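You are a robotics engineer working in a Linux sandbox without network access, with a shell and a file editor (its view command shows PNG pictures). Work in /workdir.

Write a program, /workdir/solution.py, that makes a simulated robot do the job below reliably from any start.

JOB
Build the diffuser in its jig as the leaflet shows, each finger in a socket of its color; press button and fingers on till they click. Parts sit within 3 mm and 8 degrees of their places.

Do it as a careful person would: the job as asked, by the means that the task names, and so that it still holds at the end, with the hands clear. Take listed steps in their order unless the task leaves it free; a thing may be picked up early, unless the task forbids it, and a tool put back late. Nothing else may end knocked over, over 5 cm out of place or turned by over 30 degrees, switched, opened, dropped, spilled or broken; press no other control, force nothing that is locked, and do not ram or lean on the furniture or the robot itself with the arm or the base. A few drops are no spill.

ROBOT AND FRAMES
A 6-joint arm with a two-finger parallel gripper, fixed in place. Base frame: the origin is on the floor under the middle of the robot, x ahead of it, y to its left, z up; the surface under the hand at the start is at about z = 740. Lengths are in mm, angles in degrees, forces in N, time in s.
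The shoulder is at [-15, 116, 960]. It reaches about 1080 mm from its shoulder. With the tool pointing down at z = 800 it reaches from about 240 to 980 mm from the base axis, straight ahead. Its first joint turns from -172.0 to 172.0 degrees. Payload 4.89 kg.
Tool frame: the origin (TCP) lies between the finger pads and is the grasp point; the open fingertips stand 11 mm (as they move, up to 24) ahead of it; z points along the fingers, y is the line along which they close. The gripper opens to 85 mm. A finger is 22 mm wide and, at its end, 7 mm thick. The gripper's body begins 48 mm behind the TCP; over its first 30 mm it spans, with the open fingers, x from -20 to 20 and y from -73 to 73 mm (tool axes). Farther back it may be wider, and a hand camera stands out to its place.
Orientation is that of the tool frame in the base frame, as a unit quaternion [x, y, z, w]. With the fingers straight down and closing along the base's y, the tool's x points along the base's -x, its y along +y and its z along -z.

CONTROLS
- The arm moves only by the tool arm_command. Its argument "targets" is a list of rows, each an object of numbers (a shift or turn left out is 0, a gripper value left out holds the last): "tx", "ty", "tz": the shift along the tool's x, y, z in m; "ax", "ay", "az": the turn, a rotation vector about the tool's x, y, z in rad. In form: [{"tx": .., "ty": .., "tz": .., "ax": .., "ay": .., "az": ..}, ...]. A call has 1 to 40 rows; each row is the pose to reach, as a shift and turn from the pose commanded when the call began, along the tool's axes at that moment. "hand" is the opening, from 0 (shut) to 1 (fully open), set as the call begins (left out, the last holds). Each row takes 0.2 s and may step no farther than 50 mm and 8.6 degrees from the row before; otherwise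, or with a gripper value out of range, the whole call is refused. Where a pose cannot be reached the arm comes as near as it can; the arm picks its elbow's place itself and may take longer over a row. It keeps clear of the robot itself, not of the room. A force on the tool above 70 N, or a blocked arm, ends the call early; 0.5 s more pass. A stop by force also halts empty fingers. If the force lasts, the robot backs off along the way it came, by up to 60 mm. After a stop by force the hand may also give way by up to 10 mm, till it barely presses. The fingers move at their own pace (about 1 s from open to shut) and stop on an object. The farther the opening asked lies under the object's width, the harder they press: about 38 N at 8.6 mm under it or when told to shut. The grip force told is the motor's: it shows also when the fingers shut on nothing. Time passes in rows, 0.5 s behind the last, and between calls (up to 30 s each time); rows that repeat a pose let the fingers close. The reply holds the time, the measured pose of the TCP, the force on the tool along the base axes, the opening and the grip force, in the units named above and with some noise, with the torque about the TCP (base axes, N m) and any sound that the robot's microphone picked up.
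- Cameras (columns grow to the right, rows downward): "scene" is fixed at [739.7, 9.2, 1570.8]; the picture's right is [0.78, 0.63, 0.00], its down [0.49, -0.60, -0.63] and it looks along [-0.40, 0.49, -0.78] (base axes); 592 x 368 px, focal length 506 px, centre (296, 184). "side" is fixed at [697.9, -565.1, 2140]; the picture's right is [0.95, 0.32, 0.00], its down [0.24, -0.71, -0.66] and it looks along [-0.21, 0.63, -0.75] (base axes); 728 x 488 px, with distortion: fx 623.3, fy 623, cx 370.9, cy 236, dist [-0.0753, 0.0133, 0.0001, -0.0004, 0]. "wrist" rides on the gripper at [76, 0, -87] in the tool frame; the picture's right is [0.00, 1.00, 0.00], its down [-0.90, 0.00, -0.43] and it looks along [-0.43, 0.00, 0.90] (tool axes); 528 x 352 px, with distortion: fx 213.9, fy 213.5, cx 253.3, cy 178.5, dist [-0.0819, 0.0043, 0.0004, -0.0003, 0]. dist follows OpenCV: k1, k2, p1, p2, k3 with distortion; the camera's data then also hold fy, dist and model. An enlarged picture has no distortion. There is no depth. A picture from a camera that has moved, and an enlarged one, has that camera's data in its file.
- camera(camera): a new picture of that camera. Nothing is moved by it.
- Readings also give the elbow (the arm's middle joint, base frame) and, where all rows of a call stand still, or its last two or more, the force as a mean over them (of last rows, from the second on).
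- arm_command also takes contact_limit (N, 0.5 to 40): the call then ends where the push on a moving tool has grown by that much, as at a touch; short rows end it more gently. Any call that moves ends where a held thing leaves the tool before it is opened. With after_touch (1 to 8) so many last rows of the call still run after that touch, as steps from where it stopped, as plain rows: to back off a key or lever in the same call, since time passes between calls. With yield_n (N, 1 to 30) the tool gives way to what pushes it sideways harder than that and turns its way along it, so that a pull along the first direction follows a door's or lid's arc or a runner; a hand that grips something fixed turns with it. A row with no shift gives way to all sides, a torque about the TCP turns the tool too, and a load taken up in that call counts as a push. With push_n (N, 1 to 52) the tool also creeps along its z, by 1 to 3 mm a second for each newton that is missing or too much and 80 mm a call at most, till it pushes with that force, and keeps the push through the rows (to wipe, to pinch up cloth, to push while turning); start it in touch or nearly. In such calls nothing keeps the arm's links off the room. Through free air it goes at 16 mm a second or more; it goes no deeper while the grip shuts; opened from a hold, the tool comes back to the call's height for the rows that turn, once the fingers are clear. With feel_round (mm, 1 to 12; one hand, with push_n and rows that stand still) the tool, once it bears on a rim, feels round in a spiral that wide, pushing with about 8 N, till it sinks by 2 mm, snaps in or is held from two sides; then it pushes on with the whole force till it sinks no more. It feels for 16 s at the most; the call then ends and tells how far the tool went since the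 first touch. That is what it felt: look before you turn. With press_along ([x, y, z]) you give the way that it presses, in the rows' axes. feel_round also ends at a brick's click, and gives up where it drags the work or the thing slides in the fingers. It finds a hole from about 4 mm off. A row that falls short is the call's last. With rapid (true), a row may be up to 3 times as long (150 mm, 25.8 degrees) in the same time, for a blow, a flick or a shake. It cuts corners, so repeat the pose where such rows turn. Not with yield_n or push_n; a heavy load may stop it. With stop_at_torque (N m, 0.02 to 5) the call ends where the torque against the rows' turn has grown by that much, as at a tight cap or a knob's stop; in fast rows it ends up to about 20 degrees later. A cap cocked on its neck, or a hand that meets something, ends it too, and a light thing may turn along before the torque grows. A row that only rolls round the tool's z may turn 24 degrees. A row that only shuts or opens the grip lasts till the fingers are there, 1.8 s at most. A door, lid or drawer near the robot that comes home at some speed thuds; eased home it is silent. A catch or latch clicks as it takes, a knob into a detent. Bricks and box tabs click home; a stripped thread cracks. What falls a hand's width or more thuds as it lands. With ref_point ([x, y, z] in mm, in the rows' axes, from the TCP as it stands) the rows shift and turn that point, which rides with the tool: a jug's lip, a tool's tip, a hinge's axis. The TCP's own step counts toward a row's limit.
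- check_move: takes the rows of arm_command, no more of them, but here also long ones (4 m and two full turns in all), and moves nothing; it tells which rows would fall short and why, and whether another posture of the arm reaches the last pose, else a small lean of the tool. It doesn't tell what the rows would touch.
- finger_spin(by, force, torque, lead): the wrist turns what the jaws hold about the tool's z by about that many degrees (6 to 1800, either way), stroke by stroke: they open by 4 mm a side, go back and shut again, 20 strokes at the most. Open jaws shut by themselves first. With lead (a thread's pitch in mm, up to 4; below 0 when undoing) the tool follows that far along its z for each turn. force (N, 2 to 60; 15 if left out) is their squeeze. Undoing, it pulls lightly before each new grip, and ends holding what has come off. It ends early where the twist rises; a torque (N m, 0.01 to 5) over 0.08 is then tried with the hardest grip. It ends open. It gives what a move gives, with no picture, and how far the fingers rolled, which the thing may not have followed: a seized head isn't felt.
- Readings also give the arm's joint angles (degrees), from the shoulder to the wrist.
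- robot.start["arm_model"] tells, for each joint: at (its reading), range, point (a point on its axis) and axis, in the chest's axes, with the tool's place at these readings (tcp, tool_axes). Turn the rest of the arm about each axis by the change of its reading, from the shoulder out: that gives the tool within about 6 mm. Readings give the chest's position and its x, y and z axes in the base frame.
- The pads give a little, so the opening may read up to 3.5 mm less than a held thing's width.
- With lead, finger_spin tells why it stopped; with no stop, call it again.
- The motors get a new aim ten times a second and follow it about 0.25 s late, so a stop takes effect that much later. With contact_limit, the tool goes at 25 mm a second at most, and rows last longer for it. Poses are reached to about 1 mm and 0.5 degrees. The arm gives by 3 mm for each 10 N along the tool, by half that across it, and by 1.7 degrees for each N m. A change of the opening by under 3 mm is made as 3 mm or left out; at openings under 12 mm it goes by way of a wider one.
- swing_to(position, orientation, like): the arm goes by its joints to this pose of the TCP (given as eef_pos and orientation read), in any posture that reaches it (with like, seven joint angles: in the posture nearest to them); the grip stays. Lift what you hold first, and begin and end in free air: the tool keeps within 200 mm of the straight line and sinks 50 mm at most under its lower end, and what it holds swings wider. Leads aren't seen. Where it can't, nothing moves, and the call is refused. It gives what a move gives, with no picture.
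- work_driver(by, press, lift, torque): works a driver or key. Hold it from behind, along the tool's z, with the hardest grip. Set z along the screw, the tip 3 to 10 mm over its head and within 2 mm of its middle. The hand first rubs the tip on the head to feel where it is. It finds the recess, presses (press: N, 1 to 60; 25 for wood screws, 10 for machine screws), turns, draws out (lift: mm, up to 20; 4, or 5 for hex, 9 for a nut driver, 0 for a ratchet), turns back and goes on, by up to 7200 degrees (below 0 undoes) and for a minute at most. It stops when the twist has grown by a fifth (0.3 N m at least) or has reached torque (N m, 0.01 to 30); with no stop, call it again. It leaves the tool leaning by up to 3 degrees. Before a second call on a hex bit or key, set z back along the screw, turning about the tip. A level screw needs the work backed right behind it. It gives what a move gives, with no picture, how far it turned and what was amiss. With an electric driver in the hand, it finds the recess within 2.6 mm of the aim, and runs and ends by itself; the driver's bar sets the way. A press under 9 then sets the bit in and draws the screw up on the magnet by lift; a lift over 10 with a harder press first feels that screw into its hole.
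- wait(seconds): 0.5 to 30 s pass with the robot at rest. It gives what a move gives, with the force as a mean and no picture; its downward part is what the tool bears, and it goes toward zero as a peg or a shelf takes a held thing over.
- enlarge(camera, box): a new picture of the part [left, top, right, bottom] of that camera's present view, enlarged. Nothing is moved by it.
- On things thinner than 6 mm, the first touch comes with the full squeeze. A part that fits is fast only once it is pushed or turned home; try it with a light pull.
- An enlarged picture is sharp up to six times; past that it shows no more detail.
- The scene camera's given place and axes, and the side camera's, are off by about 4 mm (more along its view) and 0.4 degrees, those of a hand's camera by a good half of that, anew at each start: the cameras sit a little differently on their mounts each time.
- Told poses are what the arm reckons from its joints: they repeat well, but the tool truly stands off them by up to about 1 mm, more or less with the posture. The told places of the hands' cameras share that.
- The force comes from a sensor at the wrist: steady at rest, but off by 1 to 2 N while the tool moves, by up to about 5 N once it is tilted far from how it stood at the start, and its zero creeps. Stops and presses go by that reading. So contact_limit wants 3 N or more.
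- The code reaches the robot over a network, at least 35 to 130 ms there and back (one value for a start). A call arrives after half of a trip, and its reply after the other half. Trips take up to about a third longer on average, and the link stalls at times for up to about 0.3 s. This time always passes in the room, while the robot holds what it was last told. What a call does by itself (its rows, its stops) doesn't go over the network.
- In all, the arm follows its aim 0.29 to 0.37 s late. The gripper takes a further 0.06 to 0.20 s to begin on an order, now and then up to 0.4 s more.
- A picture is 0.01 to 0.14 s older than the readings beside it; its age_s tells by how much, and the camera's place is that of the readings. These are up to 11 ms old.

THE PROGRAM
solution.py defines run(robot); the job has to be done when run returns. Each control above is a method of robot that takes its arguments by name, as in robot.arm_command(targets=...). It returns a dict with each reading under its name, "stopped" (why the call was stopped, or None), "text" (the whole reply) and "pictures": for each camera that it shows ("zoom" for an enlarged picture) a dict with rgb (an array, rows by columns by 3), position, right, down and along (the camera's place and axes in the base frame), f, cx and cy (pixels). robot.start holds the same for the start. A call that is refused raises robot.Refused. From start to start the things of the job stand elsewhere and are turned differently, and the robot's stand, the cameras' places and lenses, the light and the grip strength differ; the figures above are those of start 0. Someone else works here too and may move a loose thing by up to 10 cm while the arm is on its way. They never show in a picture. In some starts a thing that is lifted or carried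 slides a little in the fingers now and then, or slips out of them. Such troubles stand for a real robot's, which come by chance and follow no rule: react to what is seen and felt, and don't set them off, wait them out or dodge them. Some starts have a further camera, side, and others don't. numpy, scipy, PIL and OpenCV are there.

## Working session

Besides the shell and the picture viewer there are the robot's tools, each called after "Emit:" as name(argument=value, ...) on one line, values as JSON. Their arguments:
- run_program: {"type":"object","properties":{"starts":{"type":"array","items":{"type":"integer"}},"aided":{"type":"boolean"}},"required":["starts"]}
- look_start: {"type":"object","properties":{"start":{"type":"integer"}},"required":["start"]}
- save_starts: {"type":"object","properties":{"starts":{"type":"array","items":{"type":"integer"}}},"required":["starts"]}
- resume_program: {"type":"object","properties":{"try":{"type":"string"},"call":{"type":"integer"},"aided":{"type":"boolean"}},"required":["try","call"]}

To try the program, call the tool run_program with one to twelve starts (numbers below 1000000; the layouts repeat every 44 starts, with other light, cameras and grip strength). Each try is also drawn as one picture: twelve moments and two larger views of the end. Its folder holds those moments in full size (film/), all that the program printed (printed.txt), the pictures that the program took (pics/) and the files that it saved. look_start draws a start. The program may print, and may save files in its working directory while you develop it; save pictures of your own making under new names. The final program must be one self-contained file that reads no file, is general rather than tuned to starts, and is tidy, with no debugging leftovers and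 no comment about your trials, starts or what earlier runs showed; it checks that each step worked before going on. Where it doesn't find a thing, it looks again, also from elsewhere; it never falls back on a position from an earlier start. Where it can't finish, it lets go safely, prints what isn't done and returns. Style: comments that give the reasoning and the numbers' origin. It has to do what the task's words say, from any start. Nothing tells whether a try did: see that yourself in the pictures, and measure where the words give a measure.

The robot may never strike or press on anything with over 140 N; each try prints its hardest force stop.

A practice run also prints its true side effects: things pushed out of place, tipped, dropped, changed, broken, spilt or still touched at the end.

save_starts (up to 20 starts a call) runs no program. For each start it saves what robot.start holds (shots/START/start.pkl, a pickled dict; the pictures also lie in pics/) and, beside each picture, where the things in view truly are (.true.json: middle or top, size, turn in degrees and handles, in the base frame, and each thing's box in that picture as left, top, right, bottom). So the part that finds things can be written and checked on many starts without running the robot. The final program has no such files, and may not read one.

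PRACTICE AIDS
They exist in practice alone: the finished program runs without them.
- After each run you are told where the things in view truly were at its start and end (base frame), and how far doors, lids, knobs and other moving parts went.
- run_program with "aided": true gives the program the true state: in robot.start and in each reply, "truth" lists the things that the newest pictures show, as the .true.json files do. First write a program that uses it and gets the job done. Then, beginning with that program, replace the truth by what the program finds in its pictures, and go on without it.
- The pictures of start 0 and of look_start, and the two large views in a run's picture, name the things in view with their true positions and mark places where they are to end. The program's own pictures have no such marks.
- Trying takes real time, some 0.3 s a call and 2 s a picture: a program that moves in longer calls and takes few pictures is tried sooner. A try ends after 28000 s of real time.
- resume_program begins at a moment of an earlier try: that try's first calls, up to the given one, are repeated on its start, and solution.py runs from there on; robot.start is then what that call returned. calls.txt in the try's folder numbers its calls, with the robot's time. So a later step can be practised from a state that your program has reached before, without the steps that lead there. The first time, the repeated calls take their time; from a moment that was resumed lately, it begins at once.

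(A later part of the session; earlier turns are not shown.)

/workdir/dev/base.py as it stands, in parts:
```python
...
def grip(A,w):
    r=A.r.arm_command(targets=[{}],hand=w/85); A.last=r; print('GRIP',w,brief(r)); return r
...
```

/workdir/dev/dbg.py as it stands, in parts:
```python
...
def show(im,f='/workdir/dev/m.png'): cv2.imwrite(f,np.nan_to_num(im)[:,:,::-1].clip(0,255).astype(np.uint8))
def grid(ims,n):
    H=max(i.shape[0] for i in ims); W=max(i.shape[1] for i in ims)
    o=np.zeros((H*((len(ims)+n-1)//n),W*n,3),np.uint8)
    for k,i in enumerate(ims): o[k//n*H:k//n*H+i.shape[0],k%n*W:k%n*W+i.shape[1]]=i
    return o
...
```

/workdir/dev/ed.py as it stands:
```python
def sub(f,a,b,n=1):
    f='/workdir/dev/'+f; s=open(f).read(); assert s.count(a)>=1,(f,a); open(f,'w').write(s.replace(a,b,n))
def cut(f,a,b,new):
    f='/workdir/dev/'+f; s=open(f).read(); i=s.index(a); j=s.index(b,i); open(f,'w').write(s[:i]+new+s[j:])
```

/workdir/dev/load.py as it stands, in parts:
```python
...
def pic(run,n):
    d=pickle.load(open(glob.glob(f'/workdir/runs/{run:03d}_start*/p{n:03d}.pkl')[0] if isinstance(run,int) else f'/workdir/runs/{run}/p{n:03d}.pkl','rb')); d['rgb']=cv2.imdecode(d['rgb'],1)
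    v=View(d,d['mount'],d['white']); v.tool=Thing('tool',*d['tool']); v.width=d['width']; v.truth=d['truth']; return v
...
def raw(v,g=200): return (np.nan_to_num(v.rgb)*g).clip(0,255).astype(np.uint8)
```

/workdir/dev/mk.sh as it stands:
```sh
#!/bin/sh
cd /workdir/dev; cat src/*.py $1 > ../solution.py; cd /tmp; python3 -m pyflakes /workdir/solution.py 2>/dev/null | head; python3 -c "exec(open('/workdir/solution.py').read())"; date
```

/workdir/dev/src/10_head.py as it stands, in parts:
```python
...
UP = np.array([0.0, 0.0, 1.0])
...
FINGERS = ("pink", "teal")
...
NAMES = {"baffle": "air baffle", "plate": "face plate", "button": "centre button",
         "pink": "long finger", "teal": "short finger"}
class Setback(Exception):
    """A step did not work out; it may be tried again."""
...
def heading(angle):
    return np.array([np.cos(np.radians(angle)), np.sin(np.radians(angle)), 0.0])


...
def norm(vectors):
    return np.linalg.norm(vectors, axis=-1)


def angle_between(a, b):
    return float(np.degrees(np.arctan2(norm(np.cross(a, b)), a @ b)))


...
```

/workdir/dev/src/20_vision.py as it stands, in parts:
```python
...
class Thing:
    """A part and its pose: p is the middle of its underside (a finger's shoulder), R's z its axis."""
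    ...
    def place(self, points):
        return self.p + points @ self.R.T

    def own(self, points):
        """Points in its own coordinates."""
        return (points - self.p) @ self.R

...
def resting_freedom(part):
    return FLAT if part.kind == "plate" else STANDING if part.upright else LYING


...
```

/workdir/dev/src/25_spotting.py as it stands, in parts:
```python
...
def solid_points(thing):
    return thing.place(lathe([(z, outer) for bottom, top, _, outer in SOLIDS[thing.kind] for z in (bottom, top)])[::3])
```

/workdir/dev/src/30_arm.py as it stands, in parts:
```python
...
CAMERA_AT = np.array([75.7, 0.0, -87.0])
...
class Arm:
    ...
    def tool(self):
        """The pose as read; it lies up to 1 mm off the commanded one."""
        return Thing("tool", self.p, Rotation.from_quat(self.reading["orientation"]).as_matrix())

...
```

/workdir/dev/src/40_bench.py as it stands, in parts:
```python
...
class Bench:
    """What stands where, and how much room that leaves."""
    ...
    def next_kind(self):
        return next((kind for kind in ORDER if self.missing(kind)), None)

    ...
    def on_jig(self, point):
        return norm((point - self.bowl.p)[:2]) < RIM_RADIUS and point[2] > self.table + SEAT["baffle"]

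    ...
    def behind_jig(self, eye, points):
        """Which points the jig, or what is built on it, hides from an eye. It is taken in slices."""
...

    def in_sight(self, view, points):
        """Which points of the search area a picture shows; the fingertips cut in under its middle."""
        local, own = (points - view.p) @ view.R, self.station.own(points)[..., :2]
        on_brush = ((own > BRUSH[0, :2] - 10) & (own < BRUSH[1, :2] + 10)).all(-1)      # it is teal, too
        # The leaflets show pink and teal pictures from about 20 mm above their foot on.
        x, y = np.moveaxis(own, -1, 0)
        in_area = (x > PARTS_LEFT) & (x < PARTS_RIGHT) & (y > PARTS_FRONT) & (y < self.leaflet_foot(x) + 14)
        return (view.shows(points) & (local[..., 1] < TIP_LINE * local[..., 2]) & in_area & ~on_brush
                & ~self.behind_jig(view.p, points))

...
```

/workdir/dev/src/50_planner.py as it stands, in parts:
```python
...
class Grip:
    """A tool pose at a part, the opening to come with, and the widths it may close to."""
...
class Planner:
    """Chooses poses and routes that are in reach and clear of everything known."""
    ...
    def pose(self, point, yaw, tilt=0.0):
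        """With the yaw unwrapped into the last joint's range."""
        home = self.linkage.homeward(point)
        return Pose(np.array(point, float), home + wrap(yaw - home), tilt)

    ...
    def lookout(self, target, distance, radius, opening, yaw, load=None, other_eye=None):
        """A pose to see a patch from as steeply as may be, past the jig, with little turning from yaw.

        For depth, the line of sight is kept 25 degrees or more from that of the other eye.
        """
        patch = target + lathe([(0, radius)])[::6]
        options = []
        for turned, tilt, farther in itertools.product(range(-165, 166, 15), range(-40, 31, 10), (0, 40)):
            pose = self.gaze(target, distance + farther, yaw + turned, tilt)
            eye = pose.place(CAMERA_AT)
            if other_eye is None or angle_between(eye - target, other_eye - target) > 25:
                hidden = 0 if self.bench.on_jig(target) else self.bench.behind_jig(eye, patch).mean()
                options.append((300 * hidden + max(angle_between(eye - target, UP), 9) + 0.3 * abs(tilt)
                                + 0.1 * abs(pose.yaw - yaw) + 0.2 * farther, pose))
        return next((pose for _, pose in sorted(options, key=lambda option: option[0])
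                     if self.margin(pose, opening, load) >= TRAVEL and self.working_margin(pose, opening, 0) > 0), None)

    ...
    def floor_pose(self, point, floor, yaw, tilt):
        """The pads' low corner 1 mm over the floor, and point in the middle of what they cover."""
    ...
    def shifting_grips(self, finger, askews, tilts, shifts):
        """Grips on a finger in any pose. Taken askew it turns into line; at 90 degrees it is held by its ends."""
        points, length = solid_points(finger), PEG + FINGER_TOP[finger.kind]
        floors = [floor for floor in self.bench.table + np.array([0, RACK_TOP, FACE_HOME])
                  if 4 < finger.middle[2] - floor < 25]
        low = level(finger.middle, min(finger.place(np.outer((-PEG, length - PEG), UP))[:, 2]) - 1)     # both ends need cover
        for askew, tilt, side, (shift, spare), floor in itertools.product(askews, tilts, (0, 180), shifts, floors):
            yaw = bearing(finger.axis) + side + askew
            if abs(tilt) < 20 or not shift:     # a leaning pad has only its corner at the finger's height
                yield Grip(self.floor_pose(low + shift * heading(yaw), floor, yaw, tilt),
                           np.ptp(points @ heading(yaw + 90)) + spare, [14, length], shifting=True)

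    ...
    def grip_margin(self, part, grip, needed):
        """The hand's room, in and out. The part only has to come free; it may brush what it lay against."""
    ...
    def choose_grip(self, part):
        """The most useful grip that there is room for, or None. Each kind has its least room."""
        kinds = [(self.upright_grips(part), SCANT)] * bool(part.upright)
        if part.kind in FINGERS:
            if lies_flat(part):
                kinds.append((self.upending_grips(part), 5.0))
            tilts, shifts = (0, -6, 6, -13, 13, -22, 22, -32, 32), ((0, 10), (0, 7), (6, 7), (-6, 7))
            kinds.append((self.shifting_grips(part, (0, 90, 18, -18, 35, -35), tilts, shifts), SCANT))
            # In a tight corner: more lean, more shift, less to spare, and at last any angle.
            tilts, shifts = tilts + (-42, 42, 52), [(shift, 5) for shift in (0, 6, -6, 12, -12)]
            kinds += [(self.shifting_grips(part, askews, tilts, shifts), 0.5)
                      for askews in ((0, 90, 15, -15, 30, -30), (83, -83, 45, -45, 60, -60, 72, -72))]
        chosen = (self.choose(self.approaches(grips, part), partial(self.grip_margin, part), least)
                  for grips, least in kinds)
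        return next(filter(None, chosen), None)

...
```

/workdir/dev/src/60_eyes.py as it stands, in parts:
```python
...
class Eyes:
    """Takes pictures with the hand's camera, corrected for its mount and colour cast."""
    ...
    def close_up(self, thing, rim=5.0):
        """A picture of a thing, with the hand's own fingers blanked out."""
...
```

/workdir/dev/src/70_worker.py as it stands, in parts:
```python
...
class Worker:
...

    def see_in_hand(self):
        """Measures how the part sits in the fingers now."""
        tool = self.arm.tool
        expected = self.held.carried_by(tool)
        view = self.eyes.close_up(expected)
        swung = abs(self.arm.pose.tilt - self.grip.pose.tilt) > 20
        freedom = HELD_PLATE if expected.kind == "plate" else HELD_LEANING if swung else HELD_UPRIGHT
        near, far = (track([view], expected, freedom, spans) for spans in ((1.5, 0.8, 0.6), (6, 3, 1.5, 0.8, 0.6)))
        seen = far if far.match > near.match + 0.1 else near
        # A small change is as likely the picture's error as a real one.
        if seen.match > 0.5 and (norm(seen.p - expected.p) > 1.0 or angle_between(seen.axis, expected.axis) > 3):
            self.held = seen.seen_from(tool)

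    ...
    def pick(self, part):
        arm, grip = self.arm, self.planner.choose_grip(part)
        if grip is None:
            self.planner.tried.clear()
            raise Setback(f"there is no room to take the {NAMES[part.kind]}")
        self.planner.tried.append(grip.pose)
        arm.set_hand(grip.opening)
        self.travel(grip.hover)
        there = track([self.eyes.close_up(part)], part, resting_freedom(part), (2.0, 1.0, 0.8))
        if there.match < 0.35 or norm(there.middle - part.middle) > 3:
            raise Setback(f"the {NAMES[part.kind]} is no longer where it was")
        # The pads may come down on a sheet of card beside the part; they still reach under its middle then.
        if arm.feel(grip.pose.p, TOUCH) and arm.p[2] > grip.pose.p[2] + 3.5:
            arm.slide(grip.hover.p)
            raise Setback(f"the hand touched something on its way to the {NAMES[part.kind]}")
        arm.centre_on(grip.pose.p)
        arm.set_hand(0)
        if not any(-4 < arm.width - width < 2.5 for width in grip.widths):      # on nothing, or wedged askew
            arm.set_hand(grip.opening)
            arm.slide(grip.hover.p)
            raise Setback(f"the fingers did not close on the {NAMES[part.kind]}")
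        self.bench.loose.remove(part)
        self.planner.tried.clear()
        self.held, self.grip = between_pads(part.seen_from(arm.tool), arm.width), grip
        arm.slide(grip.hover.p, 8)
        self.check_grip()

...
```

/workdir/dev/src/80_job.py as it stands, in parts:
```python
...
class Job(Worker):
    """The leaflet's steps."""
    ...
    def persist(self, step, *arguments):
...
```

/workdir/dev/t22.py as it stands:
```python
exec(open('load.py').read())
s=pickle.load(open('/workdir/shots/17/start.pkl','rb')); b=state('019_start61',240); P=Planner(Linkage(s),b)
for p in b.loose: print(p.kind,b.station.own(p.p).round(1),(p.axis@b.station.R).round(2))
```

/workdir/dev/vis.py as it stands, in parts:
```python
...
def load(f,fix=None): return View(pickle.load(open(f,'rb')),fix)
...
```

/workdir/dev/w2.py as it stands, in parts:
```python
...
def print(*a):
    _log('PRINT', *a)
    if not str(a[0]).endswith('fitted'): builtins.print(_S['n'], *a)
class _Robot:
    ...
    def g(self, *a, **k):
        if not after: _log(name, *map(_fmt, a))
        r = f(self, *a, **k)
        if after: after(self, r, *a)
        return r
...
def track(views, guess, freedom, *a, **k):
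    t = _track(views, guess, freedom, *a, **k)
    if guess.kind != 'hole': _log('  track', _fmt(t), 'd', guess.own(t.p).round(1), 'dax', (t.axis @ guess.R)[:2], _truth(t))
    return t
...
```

```bash
cd /workdir/dev; cp src/50_planner.py /tmp/50_planner.bak; python3 - <<'E'
exec(open('/workdir/dev/ed.py').read())
sub('src/50_planner.py','''            if abs(tilt) < 20 or not shift:     # a leaning pad has only its corner at the finger's height
                yield Grip(self.floor_pose(low + shift * heading(yaw), floor, yaw, tilt),
                           np.ptp(points @ heading(yaw + 90)) + spare, [14, length], shifting=True)''','''            # A leaning pad has only its corner at the finger's height, so that has to be on the finger.
            if abs(tilt) < 20 or not (shift and (askew or finger.upright)):
                yield Grip(self.floor_pose(low + shift * heading(yaw), floor, yaw, tilt),
                           np.ptp(points @ heading(yaw + 90)) + spare, [10, 14, length], shifting=True)''')
sub('src/50_planner.py','''[(shift, 5) for shift in (0, 6, -6, 12, -12)]''','''[(shift, 5) for shift in (0, 6, -6, 12, -12, 17, -17)]''')
E
cat >> t22.py <<'E'
f=b.loose[-1]; t=time.time(); g=P.choose_grip(f); print(time.time()-t, g and (b.station.own(g.pose.p).round(),g.pose.yaw,g.pose.tilt,g.opening,g.hover.p-g.pose.p,P.grip_margin(f,g,0)))
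E
python3 t22.py;  time python3 t7.py jig 300 | tail -40
```

```text
teal [-23.6 106.1   7. ] [0.91 0.42 0.  ]
teal [ 171.8 -155.3    7. ] [-0.71  0.71  0.  ]
teal [260.6 -23.6   7. ] [0.42 0.91 0.  ]
pink [ 12.1 -48.    8. ] [ 0.09 -0.99 -0.09]
3.9310050010681152 (array([ 24., -76.,  27.]), 80.0, 13, np.float64(36.58973402154271), array([ -3.4 , -19.3 ,  27.99]), np.float64(3.1975123377510415))
12 4 [26. 50.] 57 up 834
11 4 [-52.  36.] 63 -80 862
5 3 [-45.  37.] 58 up 802
8 5 [ 17. -55.] 58 up 668
1 3 [35. 36.] 50 up 758
14 0 [-26.  48.] 54 -55 844
4 3 [-36.  46.] 58 up 832
2 1 [-19.  66.] 69 -20 883
jig {'direct': 37, 'shift': 142, 'tight': 13, 'none': 8} [ 1.2   4.6  18.61 21.89]
real	3m34.531s
user	6m57.690s
sys	0m0.433s
```

Emit:
save_starts(starts=[61])

```text
shots/61: start.pkl, pics/000_scene.true.json, pics/000_wrist.true.json, pics/000_side.true.json
```

```bash
cd /workdir/dev; sed -n 230,242p /workdir/runs/019_start61/calls.txt | cut -c1-150; ls /workdir/runs/019_start61 | head -8; cat > res.py <<'E'

# ---- development only: go on from a saved state
def _resume(self):
    d = pickle.load(open(RES_STATE, 'rb')); pic = pickle.load(open(RES_PIC, 'rb'))
    b = Bench(Thing('rack', *d['rack'])); b.loose = [Thing(*x) for x in d['loose']]; b.built = [Thing(*x) for x in d['built']]; b.foot = d['foot']; b.bowl.p = d['bowl']
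    self.bench = b; self.planner = Planner(self.arm.linkage, b); self.eyes.mount, self.eyes.white = pic['mount'], pic['white']
    while kind := self.bench.next_kind():
        self.persist(self.fit_finger if kind in FINGERS else self.fit_on_post, kind)
        print(f"{NAMES[kind]} fitted")
    self.persist(self.inspect)
Job.build = _resume
_run3 = run
def run(robot):
    s0 = pickle.load(open(RES_START, 'rb'))
    class R:
        start = dict(s0, **{k: v for k, v in robot.start.items() if k != 'pictures'}); Refused = robot.Refused
        def __getattr__(s, n): return getattr(robot, n)
    _e = Eyes.__init__
    def e2(self, r, arm):
        keep = arm.reading; arm.reading = s0; _e(self, r, arm); arm.reading = keep
    Eyes.__init__ = e2
    _run3(R())
E
(cat wrap.py; echo "RES_STATE,RES_PIC,RES_START='/workdir/runs/019_start61/s237.pkl','/workdir/runs/019_start61/p237.pkl','/workdir/shots/61/start.pkl'"; cat res.py) > w3.py; ./mk.sh w3.py
```

```text
230 376.2 s arm_command
231 377.7 s arm_command
232 379.1 s arm_command
233 380.4 s arm_command
234 382.4 s arm_command
235 382.5 s enlarge
236 390.3 s arm_command
237 390.4 s enlarge
238 390.6 s enlarge
239 406.9 s arm_command
240 407.0 s enlarge
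241 407.2 s enlarge
242 423.4 s arm_command
calls.txt
film
film.png
log.txt
p002.pkl
p004.pkl
p006.pkl
p008.pkl
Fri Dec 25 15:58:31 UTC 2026
```

Emit:
resume_program(try="019_start61", call=237, aided=true)

```text
start 61: the program ran to its end; ended at 634 s after 60 calls; force stops 0; side effects: none; picture: runs/021_start61/film.png
truly, at the start (base frame, mm): air baffle middle [347.0, 383.0, 752.0], turned 173.0 degrees; face plate middle [299.0, 671.0, 751.0], turned -48.0 degrees; center button middle [400.0, 739.0, 749.0], turned -132.0 degrees; long finger middle [368.0, 493.0, 747.0], turned -103.0 degrees; long finger middle [701.0, 523.0, 747.0], turned -36.0 degrees; long finger middle [631.0, 630.0, 747.0], turned 53.0 degrees; short finger middle [631.0, 429.0, 747.0], turned 30.0 degrees; short finger middle [523.0, 715.0, 747.0], turned -22.0 degrees; short finger middle [467.0, 404.0, 747.0], turned 89.0 degrees; red gift box right lid wing middle [584.0, 311.0, 741.0], turned to 0.0 degrees (shut 90.0, open 0.0); red gift box lid middle [510.0, 232.0, 741.0], turned to -0.0 degrees (shut 90.0, open 0.0); red gift box right back ear middle [661.0, 252.0, 741.0], turned to 0.0 degrees (shut 90.0, open 0.0); red gift box back wall middle [574.0, 169.0, 741.0], turned to -0.0 degrees (shut 90.0, open 0.0); red gift box lid flap middle [450.0, 293.0, 741.0], turned to -0.0 degrees (shut 90.0, open 0.0); folding brush middle [695.0, 342.0, 750.0], turned -42.0 degrees; red gift box left lid wing middle [432.0, 158.0, 741.0], turned to 0.0 degrees (shut 90.0, open 0.0)
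truly, at the end (base frame, mm): air baffle middle [456.0, 626.0, 809.0], turned 178.0 degrees; face plate middle [456.0, 626.0, 830.0], turned -44.0 degrees; center button middle [456.0, 626.0, 850.0], turned -153.0 degrees; long finger middle [428.0, 597.0, 842.0], turned 3.0 degrees; long finger middle [494.0, 616.0, 842.0], turned 16.0 degrees; long finger middle [422.0, 573.0, 747.0], turned 143.0 degrees; short finger middle [631.0, 429.0, 747.0], turned 30.0 degrees; short finger middle [523.0, 715.0, 747.0], turned -22.0 degrees; short finger middle [467.0, 404.0, 747.0], turned 89.0 degrees; diffuser bowl middle [455.0, 626.0, 796.0], turned -43.0 degrees; red gift box lid flap middle [450.0, 293.0, 741.0], turned to -0.0 degrees (shut 90.0, open 0.0); lamp lens middle [179.0, 722.0, 753.0], turned -45.0 degrees; medium roller middle [229.0, 773.0, 771.0], turned -45.0 degrees; red gift box lid middle [510.0, 232.0, 741.0], turned to -0.0 degrees (shut 90.0, open 0.0); red gift box right lid wing middle [584.0, 311.0, 741.0], turned to 0.0 degrees (shut 90.0, open 0.0); heat dial middle [135.0, 766.0, 748.0], turned -5.0 degrees
truly, parts that move: red gift box right lid wing turns from 90 (shut) to 0 (open) degrees: 0 at the start, 0 to 0 on the way, 0 at the end; red gift box lid turns from 90 (shut) to 0 (open) degrees: -0 at the start, -0 to -0 on the way, -0 at the end; red gift box right back ear turns from 90 (shut) to 0 (open) degrees: 0 at the start, 0 to 0 on the way, 0 at the end; red gift box back wall turns from 90 (shut) to 0 (open) degrees: -0 at the start, -0 to -0 on the way, -0 at the end; red gift box lid flap turns from 90 (shut) to 0 (open) degrees: -0 at the start, -0 to -0 on the way, -0 at the end; red gift box left lid wing turns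 from 90 (shut) to 0 (open) degrees: 0 at the start, 0 to 0 on the way, 0 at the end; red gift box left back ear turns from 90 (shut) to 0 (open) degrees: 0 at the start, 0 to 0 on the way, 0 at the end; red gift box right side turns from 90 (shut) to 0 (open) degrees: -0 at the start, -0 to -0 on the way, -0 at the end
6 trying again: the long finger is no longer where it was
12 trying again: the long finger is no longer where it was
17 trying again: there is no room to take the long finger
25 trying again: the long finger is no longer where it was
31 trying again: the long finger is no longer where it was
34 trying again: there is no room to take the long finger
40 trying again: the long finger is no longer where it was
48 trying again: the long finger is no longer where it was
51 trying again: there is no room to take the long finger
59 trying again: the long finger is no longer where it was
59 Stopped: a step failed ten times. Not fitted: long finger, short finger, short finger, short finger.
```

```bash
cd /workdir/dev; ./lg 021_start61 0 35 200; ls /workdir/runs/021_start61 | head -5; python3 - <<'E'
exec(open('load.py').read())
import inspect
print(open('dbg.py').read()[:1500])
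E
```

```text
[ 0 390.4] fit_finger pink
[ 2 395.9] loose [('teal', -16, 110), ('teal', 166, -149), ('teal', 264, -16), ('pink', 13, -60)]
[ 3 395.9] track <pink [431.17 583.97 747.69] ax[-0.67 -0.74 -0.09] x50 m0.98> d [-0. 0.7 0.6] dax [-0. -0.04] true-own [ 0. -0.8 0.5] tilt 95 yaw 143.0
[ 3 395.9] track <pink [413.81 564.33 747.67] ax[ 0.63 0.77 -0.09] x-130 m0.57> d [-0. 0. 0.7] dax [-0. 0.01] true-own [-0.5 -2. 0.5] tilt 95 yaw 143.0
[ 3 395.9] grip G(P([418.29 556.56 766.66] 78 13.0) open 37 shift way [ -4. -19. 28.])
[ 3 395.9] pick <pink [431.17 583.97 747.69] ax[-0.67 -0.74 -0.09] x50 m0.98>
[ 4 395.9] . {'hand': np.float64(0.43)} [423.8, 555.4, 903.3] F [1.0, 1.1, 0.2] w 36.9 0.0 []
[ 6 412.8] track <pink [432.27 583. 747.68] ax[-0.74 -0.67 -0.09] x50 m0.09> d [ 0. 1.5 -0. ] dax [ 0. -0.1] true-own [-0.1 -0.8 0.5] tilt 95 yaw 143.0
[ 6 412.8] PRINT trying again: the long finger is no longer where it was
[ 6 412.8] fit_finger pink
[ 8 419.4] loose [('teal', -16, 110), ('teal', 166, -149), ('teal', 264, -16), ('pink', 13, -60)]
[ 9 419.4] track <pink [431.08 584. 747.69] ax[-0.67 -0.74 -0.09] x50 m0.95> d [-0. 0.6 0.5] dax [-0. -0.03] true-own [ 0.1 -0.8 0.5] tilt 95 yaw 143.0
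[ 9 419.4] track <pink [413.08 563.95 747.73] ax[ 0.65 0.75 -0.09] x-130 m0.45> d [-0. 0.3 0.1] dax [-0. -0.02] true-own [-0.1 -1.3 0.5] tilt 95 yaw 143.0
[ 9 419.4] grip G(P([413.89 558.1 766.66] 63 13.0) open 28 shift way [ -9. -17. 28.])
[ 9 419.4] pick <pink [431.08 584. 747.69] ax[-0.67 -0.74 -0.09] x50 m0.95>
[ 10 419.4] . {'hand': np.float64(0.33)} [427.8, 461.2, 858.7] F [1.6, 1.0, 0.6] w 28.1 0.1 []
[ 12 431.5] track <pink [428.44 583.96 747.55] ax[-0.64 -0.77 -0.09] x50 m0.08> d [-0. -1.9 1.8] dax [-0. 0.04] true-own [ 2.3 -0.4 0.7] tilt 95 yaw 143.0
[ 12 431.5] PRINT trying again: the long finger is no longer where it was
[ 12 431.5] fit_finger pink
[ 14 444.0] loose [('teal', -16, 110), ('teal', 264, -16), ('pink', 15, -68), ('teal', 157, -145)]
[ 15 444.0] track <pink [404.02 561.37 747.85] ax[ 0.87 0.49 -0.09] x-150 m0.53> d [ 0. 1.4 -1.3] dax [-0. -0.] true-own [6. 4.8 0.4] tilt 95 yaw 143.0
[ 15 444.0] track <pink [427.01 576.03 747.6 ] ax[-0.78 -0.62 -0.09] x30 m0.29> d [ 0. -2.6 1.6] dax [0. 0.15] true-own [5.7 5.6 0.6] tilt 95 yaw 143.0
[ 15 444.0] study <pink [405.88 560.78 747.74] ax[ 0.86 0.5 -0.09] x-150 m0.00> <pink [404.02 561.37 747.85] ax[ 0.87 0.49 -0.09] x-150 m0.53>
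[ 17 448.3] track <pink [406.28 560.67 747.71] ax[ 0.78 0.61 -0.09] x-150 m0.34> d [-0. -1.7 1.6] dax [-0. 0.14] true-own [4.9 3.9 0.5] tilt 95 yaw 143.0
[ 17 448.3] track <pink [406.82 560.33 744.72] ax[0.76 0.64 0.13] x44 m0.43> d [ 3. -0.6 0.5] dax [-0.21 0.04] true-own [4.7 3.8 0.5] tilt 95 yaw 143.0
[ 17 448.3] track <pink [431.04 583.67 748.09] ax[-0.67 -0.74 -0.08] x44 m0.68> d [-5.2 -4.8 -2.1] dax [0.24 0.21] true-own [ 0.2 -0.5 0.1] tilt 95 yaw 143.0
[ 17 448.3] track <pink [411.91 563.41 745.92] ax[0.72 0.69 0.08] x84 m0.40> d [ 1.3 -0.5 3. ] dax [-0.24 0.14] true-own [ 0.2 0. -0. ] tilt 95 yaw 143.0
[ 17 448.3] track <pink [412.06 563.6 745.67] ax[0.72 0.69 0.09] x83 m0.41> d [0. 0.2 3. ] dax [-0.22 0.12] true-own [ 0.1 -0.2 0.1] tilt 95 yaw 143.0
[ 17 448.3] track <pink [431.06 583.69 748.09] ax[-0.67 -0.74 -0.08] x46 m0.66> d [-6.1 -4.6 -2.1] dax [0.22 0.18] true-own [ 0.1 -0.5 0.1] tilt 95 yaw 143.0
[ 17 448.3] track <pink [429.44 581.59 748.02] ax[-0.67 -0.73 -0.1 ] x31 m0.63> d [-6.1 -4.5 0.4] dax [0.36 0.24] true-own [1.8 1.5 0.4] tilt 95 yaw 143.0
[ 17 448.3] track <pink [412.02 563.28 746.64] ax[0.71 0.7 0.04] x96 m0.40> d [ 1.9 -1. 3.8] dax [-0.31 0.19] true-own [ 0.2 0. -0.2] tilt 95 yaw 143.0
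[ 17 448.3] grip None
[ 17 448.3] pick <pink [431.04 583.67 748.09] ax[-0.67 -0.74 -0.08] x44 m0.68>
[ 17 448.3] PRINT trying again: there is no room to take the long finger
[ 17 448.3] fit_finger pink
[ 19 469.8] loose [('teal', -16, 110), ('teal', 264, -16), ('pink', 14, -69), ('teal', 157, -145)]
[ 20 469.8] track <pink [406.58 562.29 747.52] ax[ 0.85 0.52 -0.09] x-150 m0.56> d [0. 0.7 2.4] dax [0. 0.02] true-own [3.7 3.6 0.7] tilt 95 yaw 143.0
[ 20 469.8] track <pink [425.87 578.13 747.7 ] ax[-0.7 -0.71 -0.08] x30 m0.44> d [ 0. -4.8 0.4] dax [0. 0.26] true-own [5.8 4.6 0.5] tilt 95 yaw 143.0
[ 20 469.8] study <pink [404.83 560.46 747.74] ax[ 0.86 0.5 -0.09] x-150 m0.00> <pink [406.58 562.29 747.52] ax[ 0.85 0.52 -0.09] x-150 m0.56>
[ 22 474.1] track <pink [407.12 560.69 747.54] ax[ 0.77 0.63 -0.09] x-150 m0.38> d [ 0. -1.6 -0.4] dax [0. 0.14] true-own [4.3 3.6 0.7] tilt 95 yaw 143.0
[ 22 474.1] track <pink [408.67 561.37 744.7 ] ax[0.74 0.66 0.14] x53 m0.52> d [ 2.7 -0.5 1.9] dax [-0.22 0.04] true-own [3.1 2.5 0.4] tilt 95 yaw 143.0
[ 22 474.1] track <pink [411.85 563.38 745.78] ax[0.72 0.69 0.09] x93 m0.37> d [ 2.2 -0.1 3.3] dax [-0.23 0.11] true-own [ 0.2 0.1 -0.1] tilt 95 yaw 143.0
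[ 22 474.1] track <pink [431.09 583.59 748.02] ax[-0.67 -0.74 -0.09] x53 m0.67> d [-3.9 -4.3 -2.7] dax [0.23 0.19] true-own [ 0.1 -0.4 0.2] tilt 95 yaw 143.0
[ 22 474.1] track <pink [431.06 583.59 748.06] ax[-0.67 -0.74 -0.09] x47 m0.68> d [ 0.5 -1.6 -2.3] dax [0.02 0.08] true-own [ 0.1 -0.4 0.2] tilt 95 yaw 143.0
[ 22 474.1] track <pink [412.04 563.79 745.47] ax[0.73 0.68 0.11] x6 m0.51> d [1.2 0.2 2.3] dax [-0.04 -0.01] true-own [-0.1 -0.1 0. ] tilt 95 yaw 143.0
[ 22 474.1] track <pink [431.06 583.62 748.14] ax[-0.66 -0.74 -0.09] x39 m0.68> d [ 4.9 -1.3 -2.4] dax [-0.19 0.08] true-own [ 0.1 -0.4 0.2] tilt 95 yaw 143.0
[ 22 474.1] track <pink [411.72 563.56 745.69] ax[0.73 0.68 0.11] x97 m0.49> d [-0.6 0.2 2.6] dax [ 0.18 -0.01] true-own [ 0.3 0.1 -0.2] tilt 95 yaw 143.0
[ 22 474.1] grip G(P([418.19 555.79 766.66] 78 13.0) open 37 shift way [ -4. -19. 28.])
[ 22 474.1] pick <pink [431.06 583.62 748.14] ax[-0.66 -0.74 -0.09] x39 m0.68>
[ 23 474.1] . {'hand': np.float64(0.43)} [454.5, 580.0, 896.5] F [0.9, 0.6, 0.5] w 36.9 0.1 []
[ 25 489.1] track <pink [430.87 583.62 748.12] ax[-0.67 -0.74 -0.09] x39 m0.09> d [ 0. -0.1 0.1] dax [-0. -0.01] true-own [ 0.4 -0.5 0.2] tilt 95 yaw 143.0
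[ 25 489.1] PRINT trying again: the long finger is no longer where it was
[ 25 489.1] fit_finger pink
[ 27 495.7] loose [('teal', -16, 110), ('teal', 264, -16), ('teal', 157, -145), ('pink', 14, -61)]
[ 28 495.7] track <pink [431.09 584.22 747.74] ax[-0.67 -0.74 -0.09] x50 m0.99> d [-0. 0.3 0. ] dax [-0. -0.04] true-own [ 0.1 -1. 0.5] tilt 95 yaw 143.0
[ 28 495.7] track <pink [414.25 563.67 747.66] ax[ 0.62 0.78 -0.09] x-130 m0.55> d [-0. -0.6 0.9] dax [-0. 0.03] true-own [-0.8 -1.4 0.5] tilt 95 yaw 143.0
[ 28 495.7] grip G(P([413.8 558.28 766.66] 63 13.0) open 28 shift way [ -9. -17. 28.])
[ 28 495.7] pick <pink [431.09 584.22 747.74] ax[-0.67 -0.74 -0.09] x50 m0.99>
[ 29 495.7] . {'hand': np.float64(0.33)} [428.3, 460.4, 858.4] F [2.2, 1.4, 0.4] w 28.1 0.1 []
[ 31 508.5] track <pink [430.2 583.12 747.61] ax[-0.74 -0.66 -0.09] x50 m0.12> d [-0. 0.1 1.4] dax [ 0. -0.11] true-own [ 2.1 -1. 0.6] tilt 95 yaw 143.0
[ 31 508.5] PRINT trying again: the long finger is no longer where it was
[ 31 508.5] fit_finger pink
[ 33 518.2] loose [('teal', -16, 110), ('teal', 264, -16), ('teal', 157, -145), ('pink', 14, -61)]
[ 34 518.2] track <pink [431.31 584.18 747.77] ax[-0.66 -0.74 -0.09] x50 m0.93> d [-0. 0.2 -0.4] dax [ 0. -0.03] true-own [-0.1 -0.9 0.4] tilt 95 yaw 143.0
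[ 34 518.2] track <pink [414.39 563.94 747.6 ] ax[ 0.63 0.77 -0.09] x-130 m0.55> d [-0. -0.3 1.5] dax [-0. 0.01] true-own [-1.1 -1.6 0.6] tilt 95 yaw 143.0
[ 34 518.2] grip None
[ 34 518.2] pick <pink [431.31 584.18 747.77] ax[-0.66 -0.74 -0.09] x50 m0.93>
[ 34 518.2] PRINT trying again: there is no room to take the long finger
[ 34 518.2] fit_finger pink
calls.txt
film
film.png
log.txt
p002.pkl
import json,pickle,glob,os,sys
def loadpic(f):
    if f.endswith('.pkl'): return pickle.load(open(f,'rb'))
    d=json.load(open(f[:-4]+'.json')); d['rgb']=cv2.imread(f)[:,:,::-1]; return d
def draw(view,things,span=.8,gain=170,k=2):
    im=cv2.resize((np.nan_to_num(view.rgb)*gain).clip(0,255).astype(np.uint8),None,fx=k,fy=k,interpolation=cv2.INTER_CUBIC)
    for t in things:
        own,n,seen,sc,real,_=find_edges(view,t,span)
        for u,s,r in zip(view.project(t.place(own)),seen,real):
            cv2.circle(im,tuple(np.rint(u*k-.5).astype(int)),1,(255,255,0),-1)
            if r: cv2.circle(im,tuple(np.rint(s*k-.5).astype(int)),1,(0,0,255),-1)
    return im
def show(im,f='/workdir/dev/m.png'): cv2.imwrite(f,np.nan_to_num(im)[:,:,::-1].clip(0,255).astype(np.uint8))
def grid(ims,n):
    H=max(i.shape[0] for i in ims); W=max(i.shape[1] for i in ims)
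    o=np.zeros((H*((len(ims)+n-1)//n),W*n,3),np.uint8)
    for k,i in enumerate(ims): o[k//n*H:k//n*H+i.shape[0],k%n*W:k%n*W+i.shape[1]]=i
    return o
np.set_printoptions(suppress=True,linewidth=200,precision=2)
```

```bash
cd /workdir/dev; python3 - <<'E'
exec(open('load.py').read())
show(grid([raw(pic(21,n)) for n in (3,6,12,15)],2))
E
```

```text
(no output)
```

View /workdir/dev/m.png

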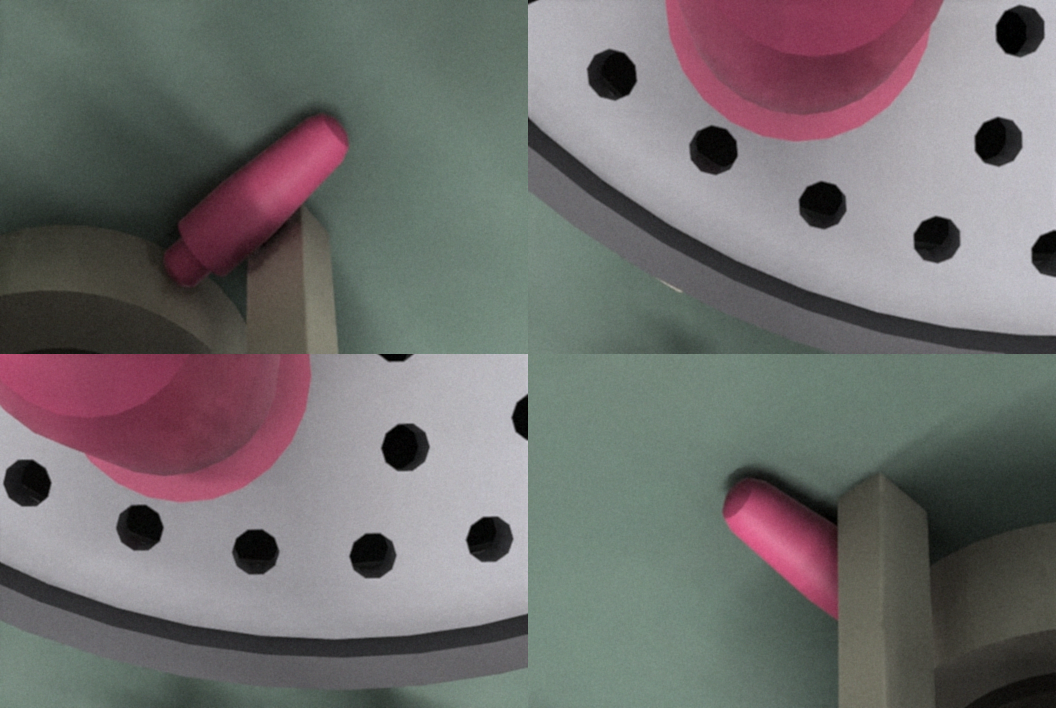

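```bash
cd /workdir/dev; python3 - <<'E'
exec(open('/workdir/dev/ed.py').read())
sub('src/70_worker.py','''        there = track([self.eyes.close_up(part)], part, resting_freedom(part), (2.0, 1.0, 0.8))
        if there.match < 0.35 or norm(there.middle - part.middle) > 3:
            raise Setback(f"the {NAMES[part.kind]} is no longer where it was")
''','''        if self.has_moved(part):
            raise Setback(f"the {NAMES[part.kind]} is no longer where it was")
''')
sub('src/70_worker.py','''    def see_in_hand(self):''','''    def has_moved(self, part):
        """A last look before a grip. Where the jig hides the part, the touch has to tell."""
        if self.bench.hidden_share(self.arm.tool.place(CAMERA_AT), solid_points(part)) > 0.4:
            return False
        there = track([self.eyes.close_up(part)], part, resting_freedom(part), (2.0, 1.0, 0.8))
        return there.match < 0.35 or norm(there.middle - part.middle) > 3

    def see_in_hand(self):''')
sub('src/40_bench.py','''    def in_sight(self, view, points):''','''    def hidden_share(self, eye, points):
        return 0.0 if self.on_jig(points.mean(0)) else self.behind_jig(eye, points).mean()

    def in_sight(self, view, points):''')
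sub('src/50_planner.py','''                hidden = 0 if self.bench.on_jig(target) else self.bench.behind_jig(eye, patch).mean()
                options.append((300 * hidden + max(angle_between(eye - target, UP), 9) + 0.3 * abs(tilt)
                                + 0.1 * abs(pose.yaw - yaw) + 0.2 * farther, pose))''','''                options.append((300 * self.bench.hidden_share(eye, patch) + max(angle_between(eye - target, UP), 9)
                                + 0.3 * abs(tilt) + 0.1 * abs(pose.yaw - yaw) + 0.2 * farther, pose))''')
E
./mk.sh w3.py
```

```text
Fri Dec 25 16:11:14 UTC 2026
```

Emit:
resume_program(try="019_start61", call=237, aided=true)

```text
start 61: the program ran to its end; ended at 761 s after 203 calls; force stops 0; side effects: none; picture: runs/022_start61/film.png
truly, at the start (base frame, mm): air baffle middle [347.0, 383.0, 752.0], turned 173.0 degrees; face plate middle [299.0, 671.0, 751.0], turned -48.0 degrees; center button middle [400.0, 739.0, 749.0], turned -132.0 degrees; long finger middle [368.0, 493.0, 747.0], turned -103.0 degrees; long finger middle [701.0, 523.0, 747.0], turned -36.0 degrees; long finger middle [631.0, 630.0, 747.0], turned 53.0 degrees; short finger middle [631.0, 429.0, 747.0], turned 30.0 degrees; short finger middle [523.0, 715.0, 747.0], turned -22.0 degrees; short finger middle [467.0, 404.0, 747.0], turned 89.0 degrees; red gift box right lid wing middle [584.0, 311.0, 741.0], turned to 0.0 degrees (shut 90.0, open 0.0); red gift box lid middle [510.0, 232.0, 741.0], turned to -0.0 degrees (shut 90.0, open 0.0); red gift box right back ear middle [661.0, 252.0, 741.0], turned to 0.0 degrees (shut 90.0, open 0.0); red gift box back wall middle [574.0, 169.0, 741.0], turned to -0.0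 degrees (shut 90.0, open 0.0); red gift box lid flap middle [450.0, 293.0, 741.0], turned to -0.0 degrees (shut 90.0, open 0.0); folding brush middle [695.0, 342.0, 750.0], turned -42.0 degrees; red gift box left lid wing middle [432.0, 158.0, 741.0], turned to 0.0 degrees (shut 90.0, open 0.0)
truly, at the end (base frame, mm): air baffle middle [456.0, 625.0, 809.0], turned 175.0 degrees; face plate middle [456.0, 626.0, 830.0], turned -46.0 degrees; center button middle [457.0, 626.0, 850.0], turned -155.0 degrees; long finger middle [427.0, 598.0, 842.0], turned 1.0 degrees; long finger middle [494.0, 615.0, 842.0], turned 14.0 degrees; long finger middle [446.0, 664.0, 842.0], turned -158.0 degrees; short finger middle [485.0, 654.0, 836.0], turned 94.0 degrees; short finger middle [466.0, 587.0, 836.0], turned -139.0 degrees; short finger middle [417.0, 636.0, 836.0], turned -57.0 degrees; diffuser bowl middle [457.0, 625.0, 796.0], turned -46.0 degrees; red gift box lid flap middle [450.0, 293.0, 741.0], turned to -0.0 degrees (shut 90.0, open 0.0); lamp lens middle [179.0, 722.0, 753.0], turned -45.0 degrees; medium roller middle [229.0, 773.0, 771.0], turned -45.0 degrees; red gift box lid middle [510.0, 232.0, 741.0], turned to -0.0 degrees (shut 90.0, open 0.0); red gift box right lid wing middle [584.0, 311.0, 741.0], turned to 0.0 degrees (shut 90.0, open 0.0); heat dial middle [135.0, 766.0, 748.0], turned -5.0 degrees
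truly, parts that move: red gift box right lid wing turns from 90 (shut) to 0 (open) degrees: 0 at the start, 0 to 0 on the way, 0 at the end; red gift box lid turns from 90 (shut) to 0 (open) degrees: -0 at the start, -0 to -0 on the way, -0 at the end; red gift box right back ear turns from 90 (shut) to 0 (open) degrees: 0 at the start, 0 to 0 on the way, 0 at the end; red gift box back wall turns from 90 (shut) to 0 (open) degrees: -0 at the start, -0 to -0 on the way, -0 at the end; red gift box lid flap turns from 90 (shut) to 0 (open) degrees: -0 at the start, -0 to -0 on the way, -0 at the end; red gift box left lid wing turns from 90 (shut) to 0 (open) degrees: 0 at the start, 0 to 0 on the way, 0 at the end; red gift box right side turns from 90 (shut) to 0 (open) degrees: -0 at the start, -0 to -0 on the way, -0 at the end; red gift box left back ear turns from 90 (shut) to 0 (open) degrees: 0 at the start, 0 to 0 on the way, 0 at the end
```

```bash
cd /workdir/dev; (cat wrap.py; echo "DROP_KINDS, DROP_MAX, DROP_P = FINGERS, 6, 0.25"; cat drop.py) > w2.py; ./mk.sh w2.py
```

```text
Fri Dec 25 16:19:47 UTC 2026
```

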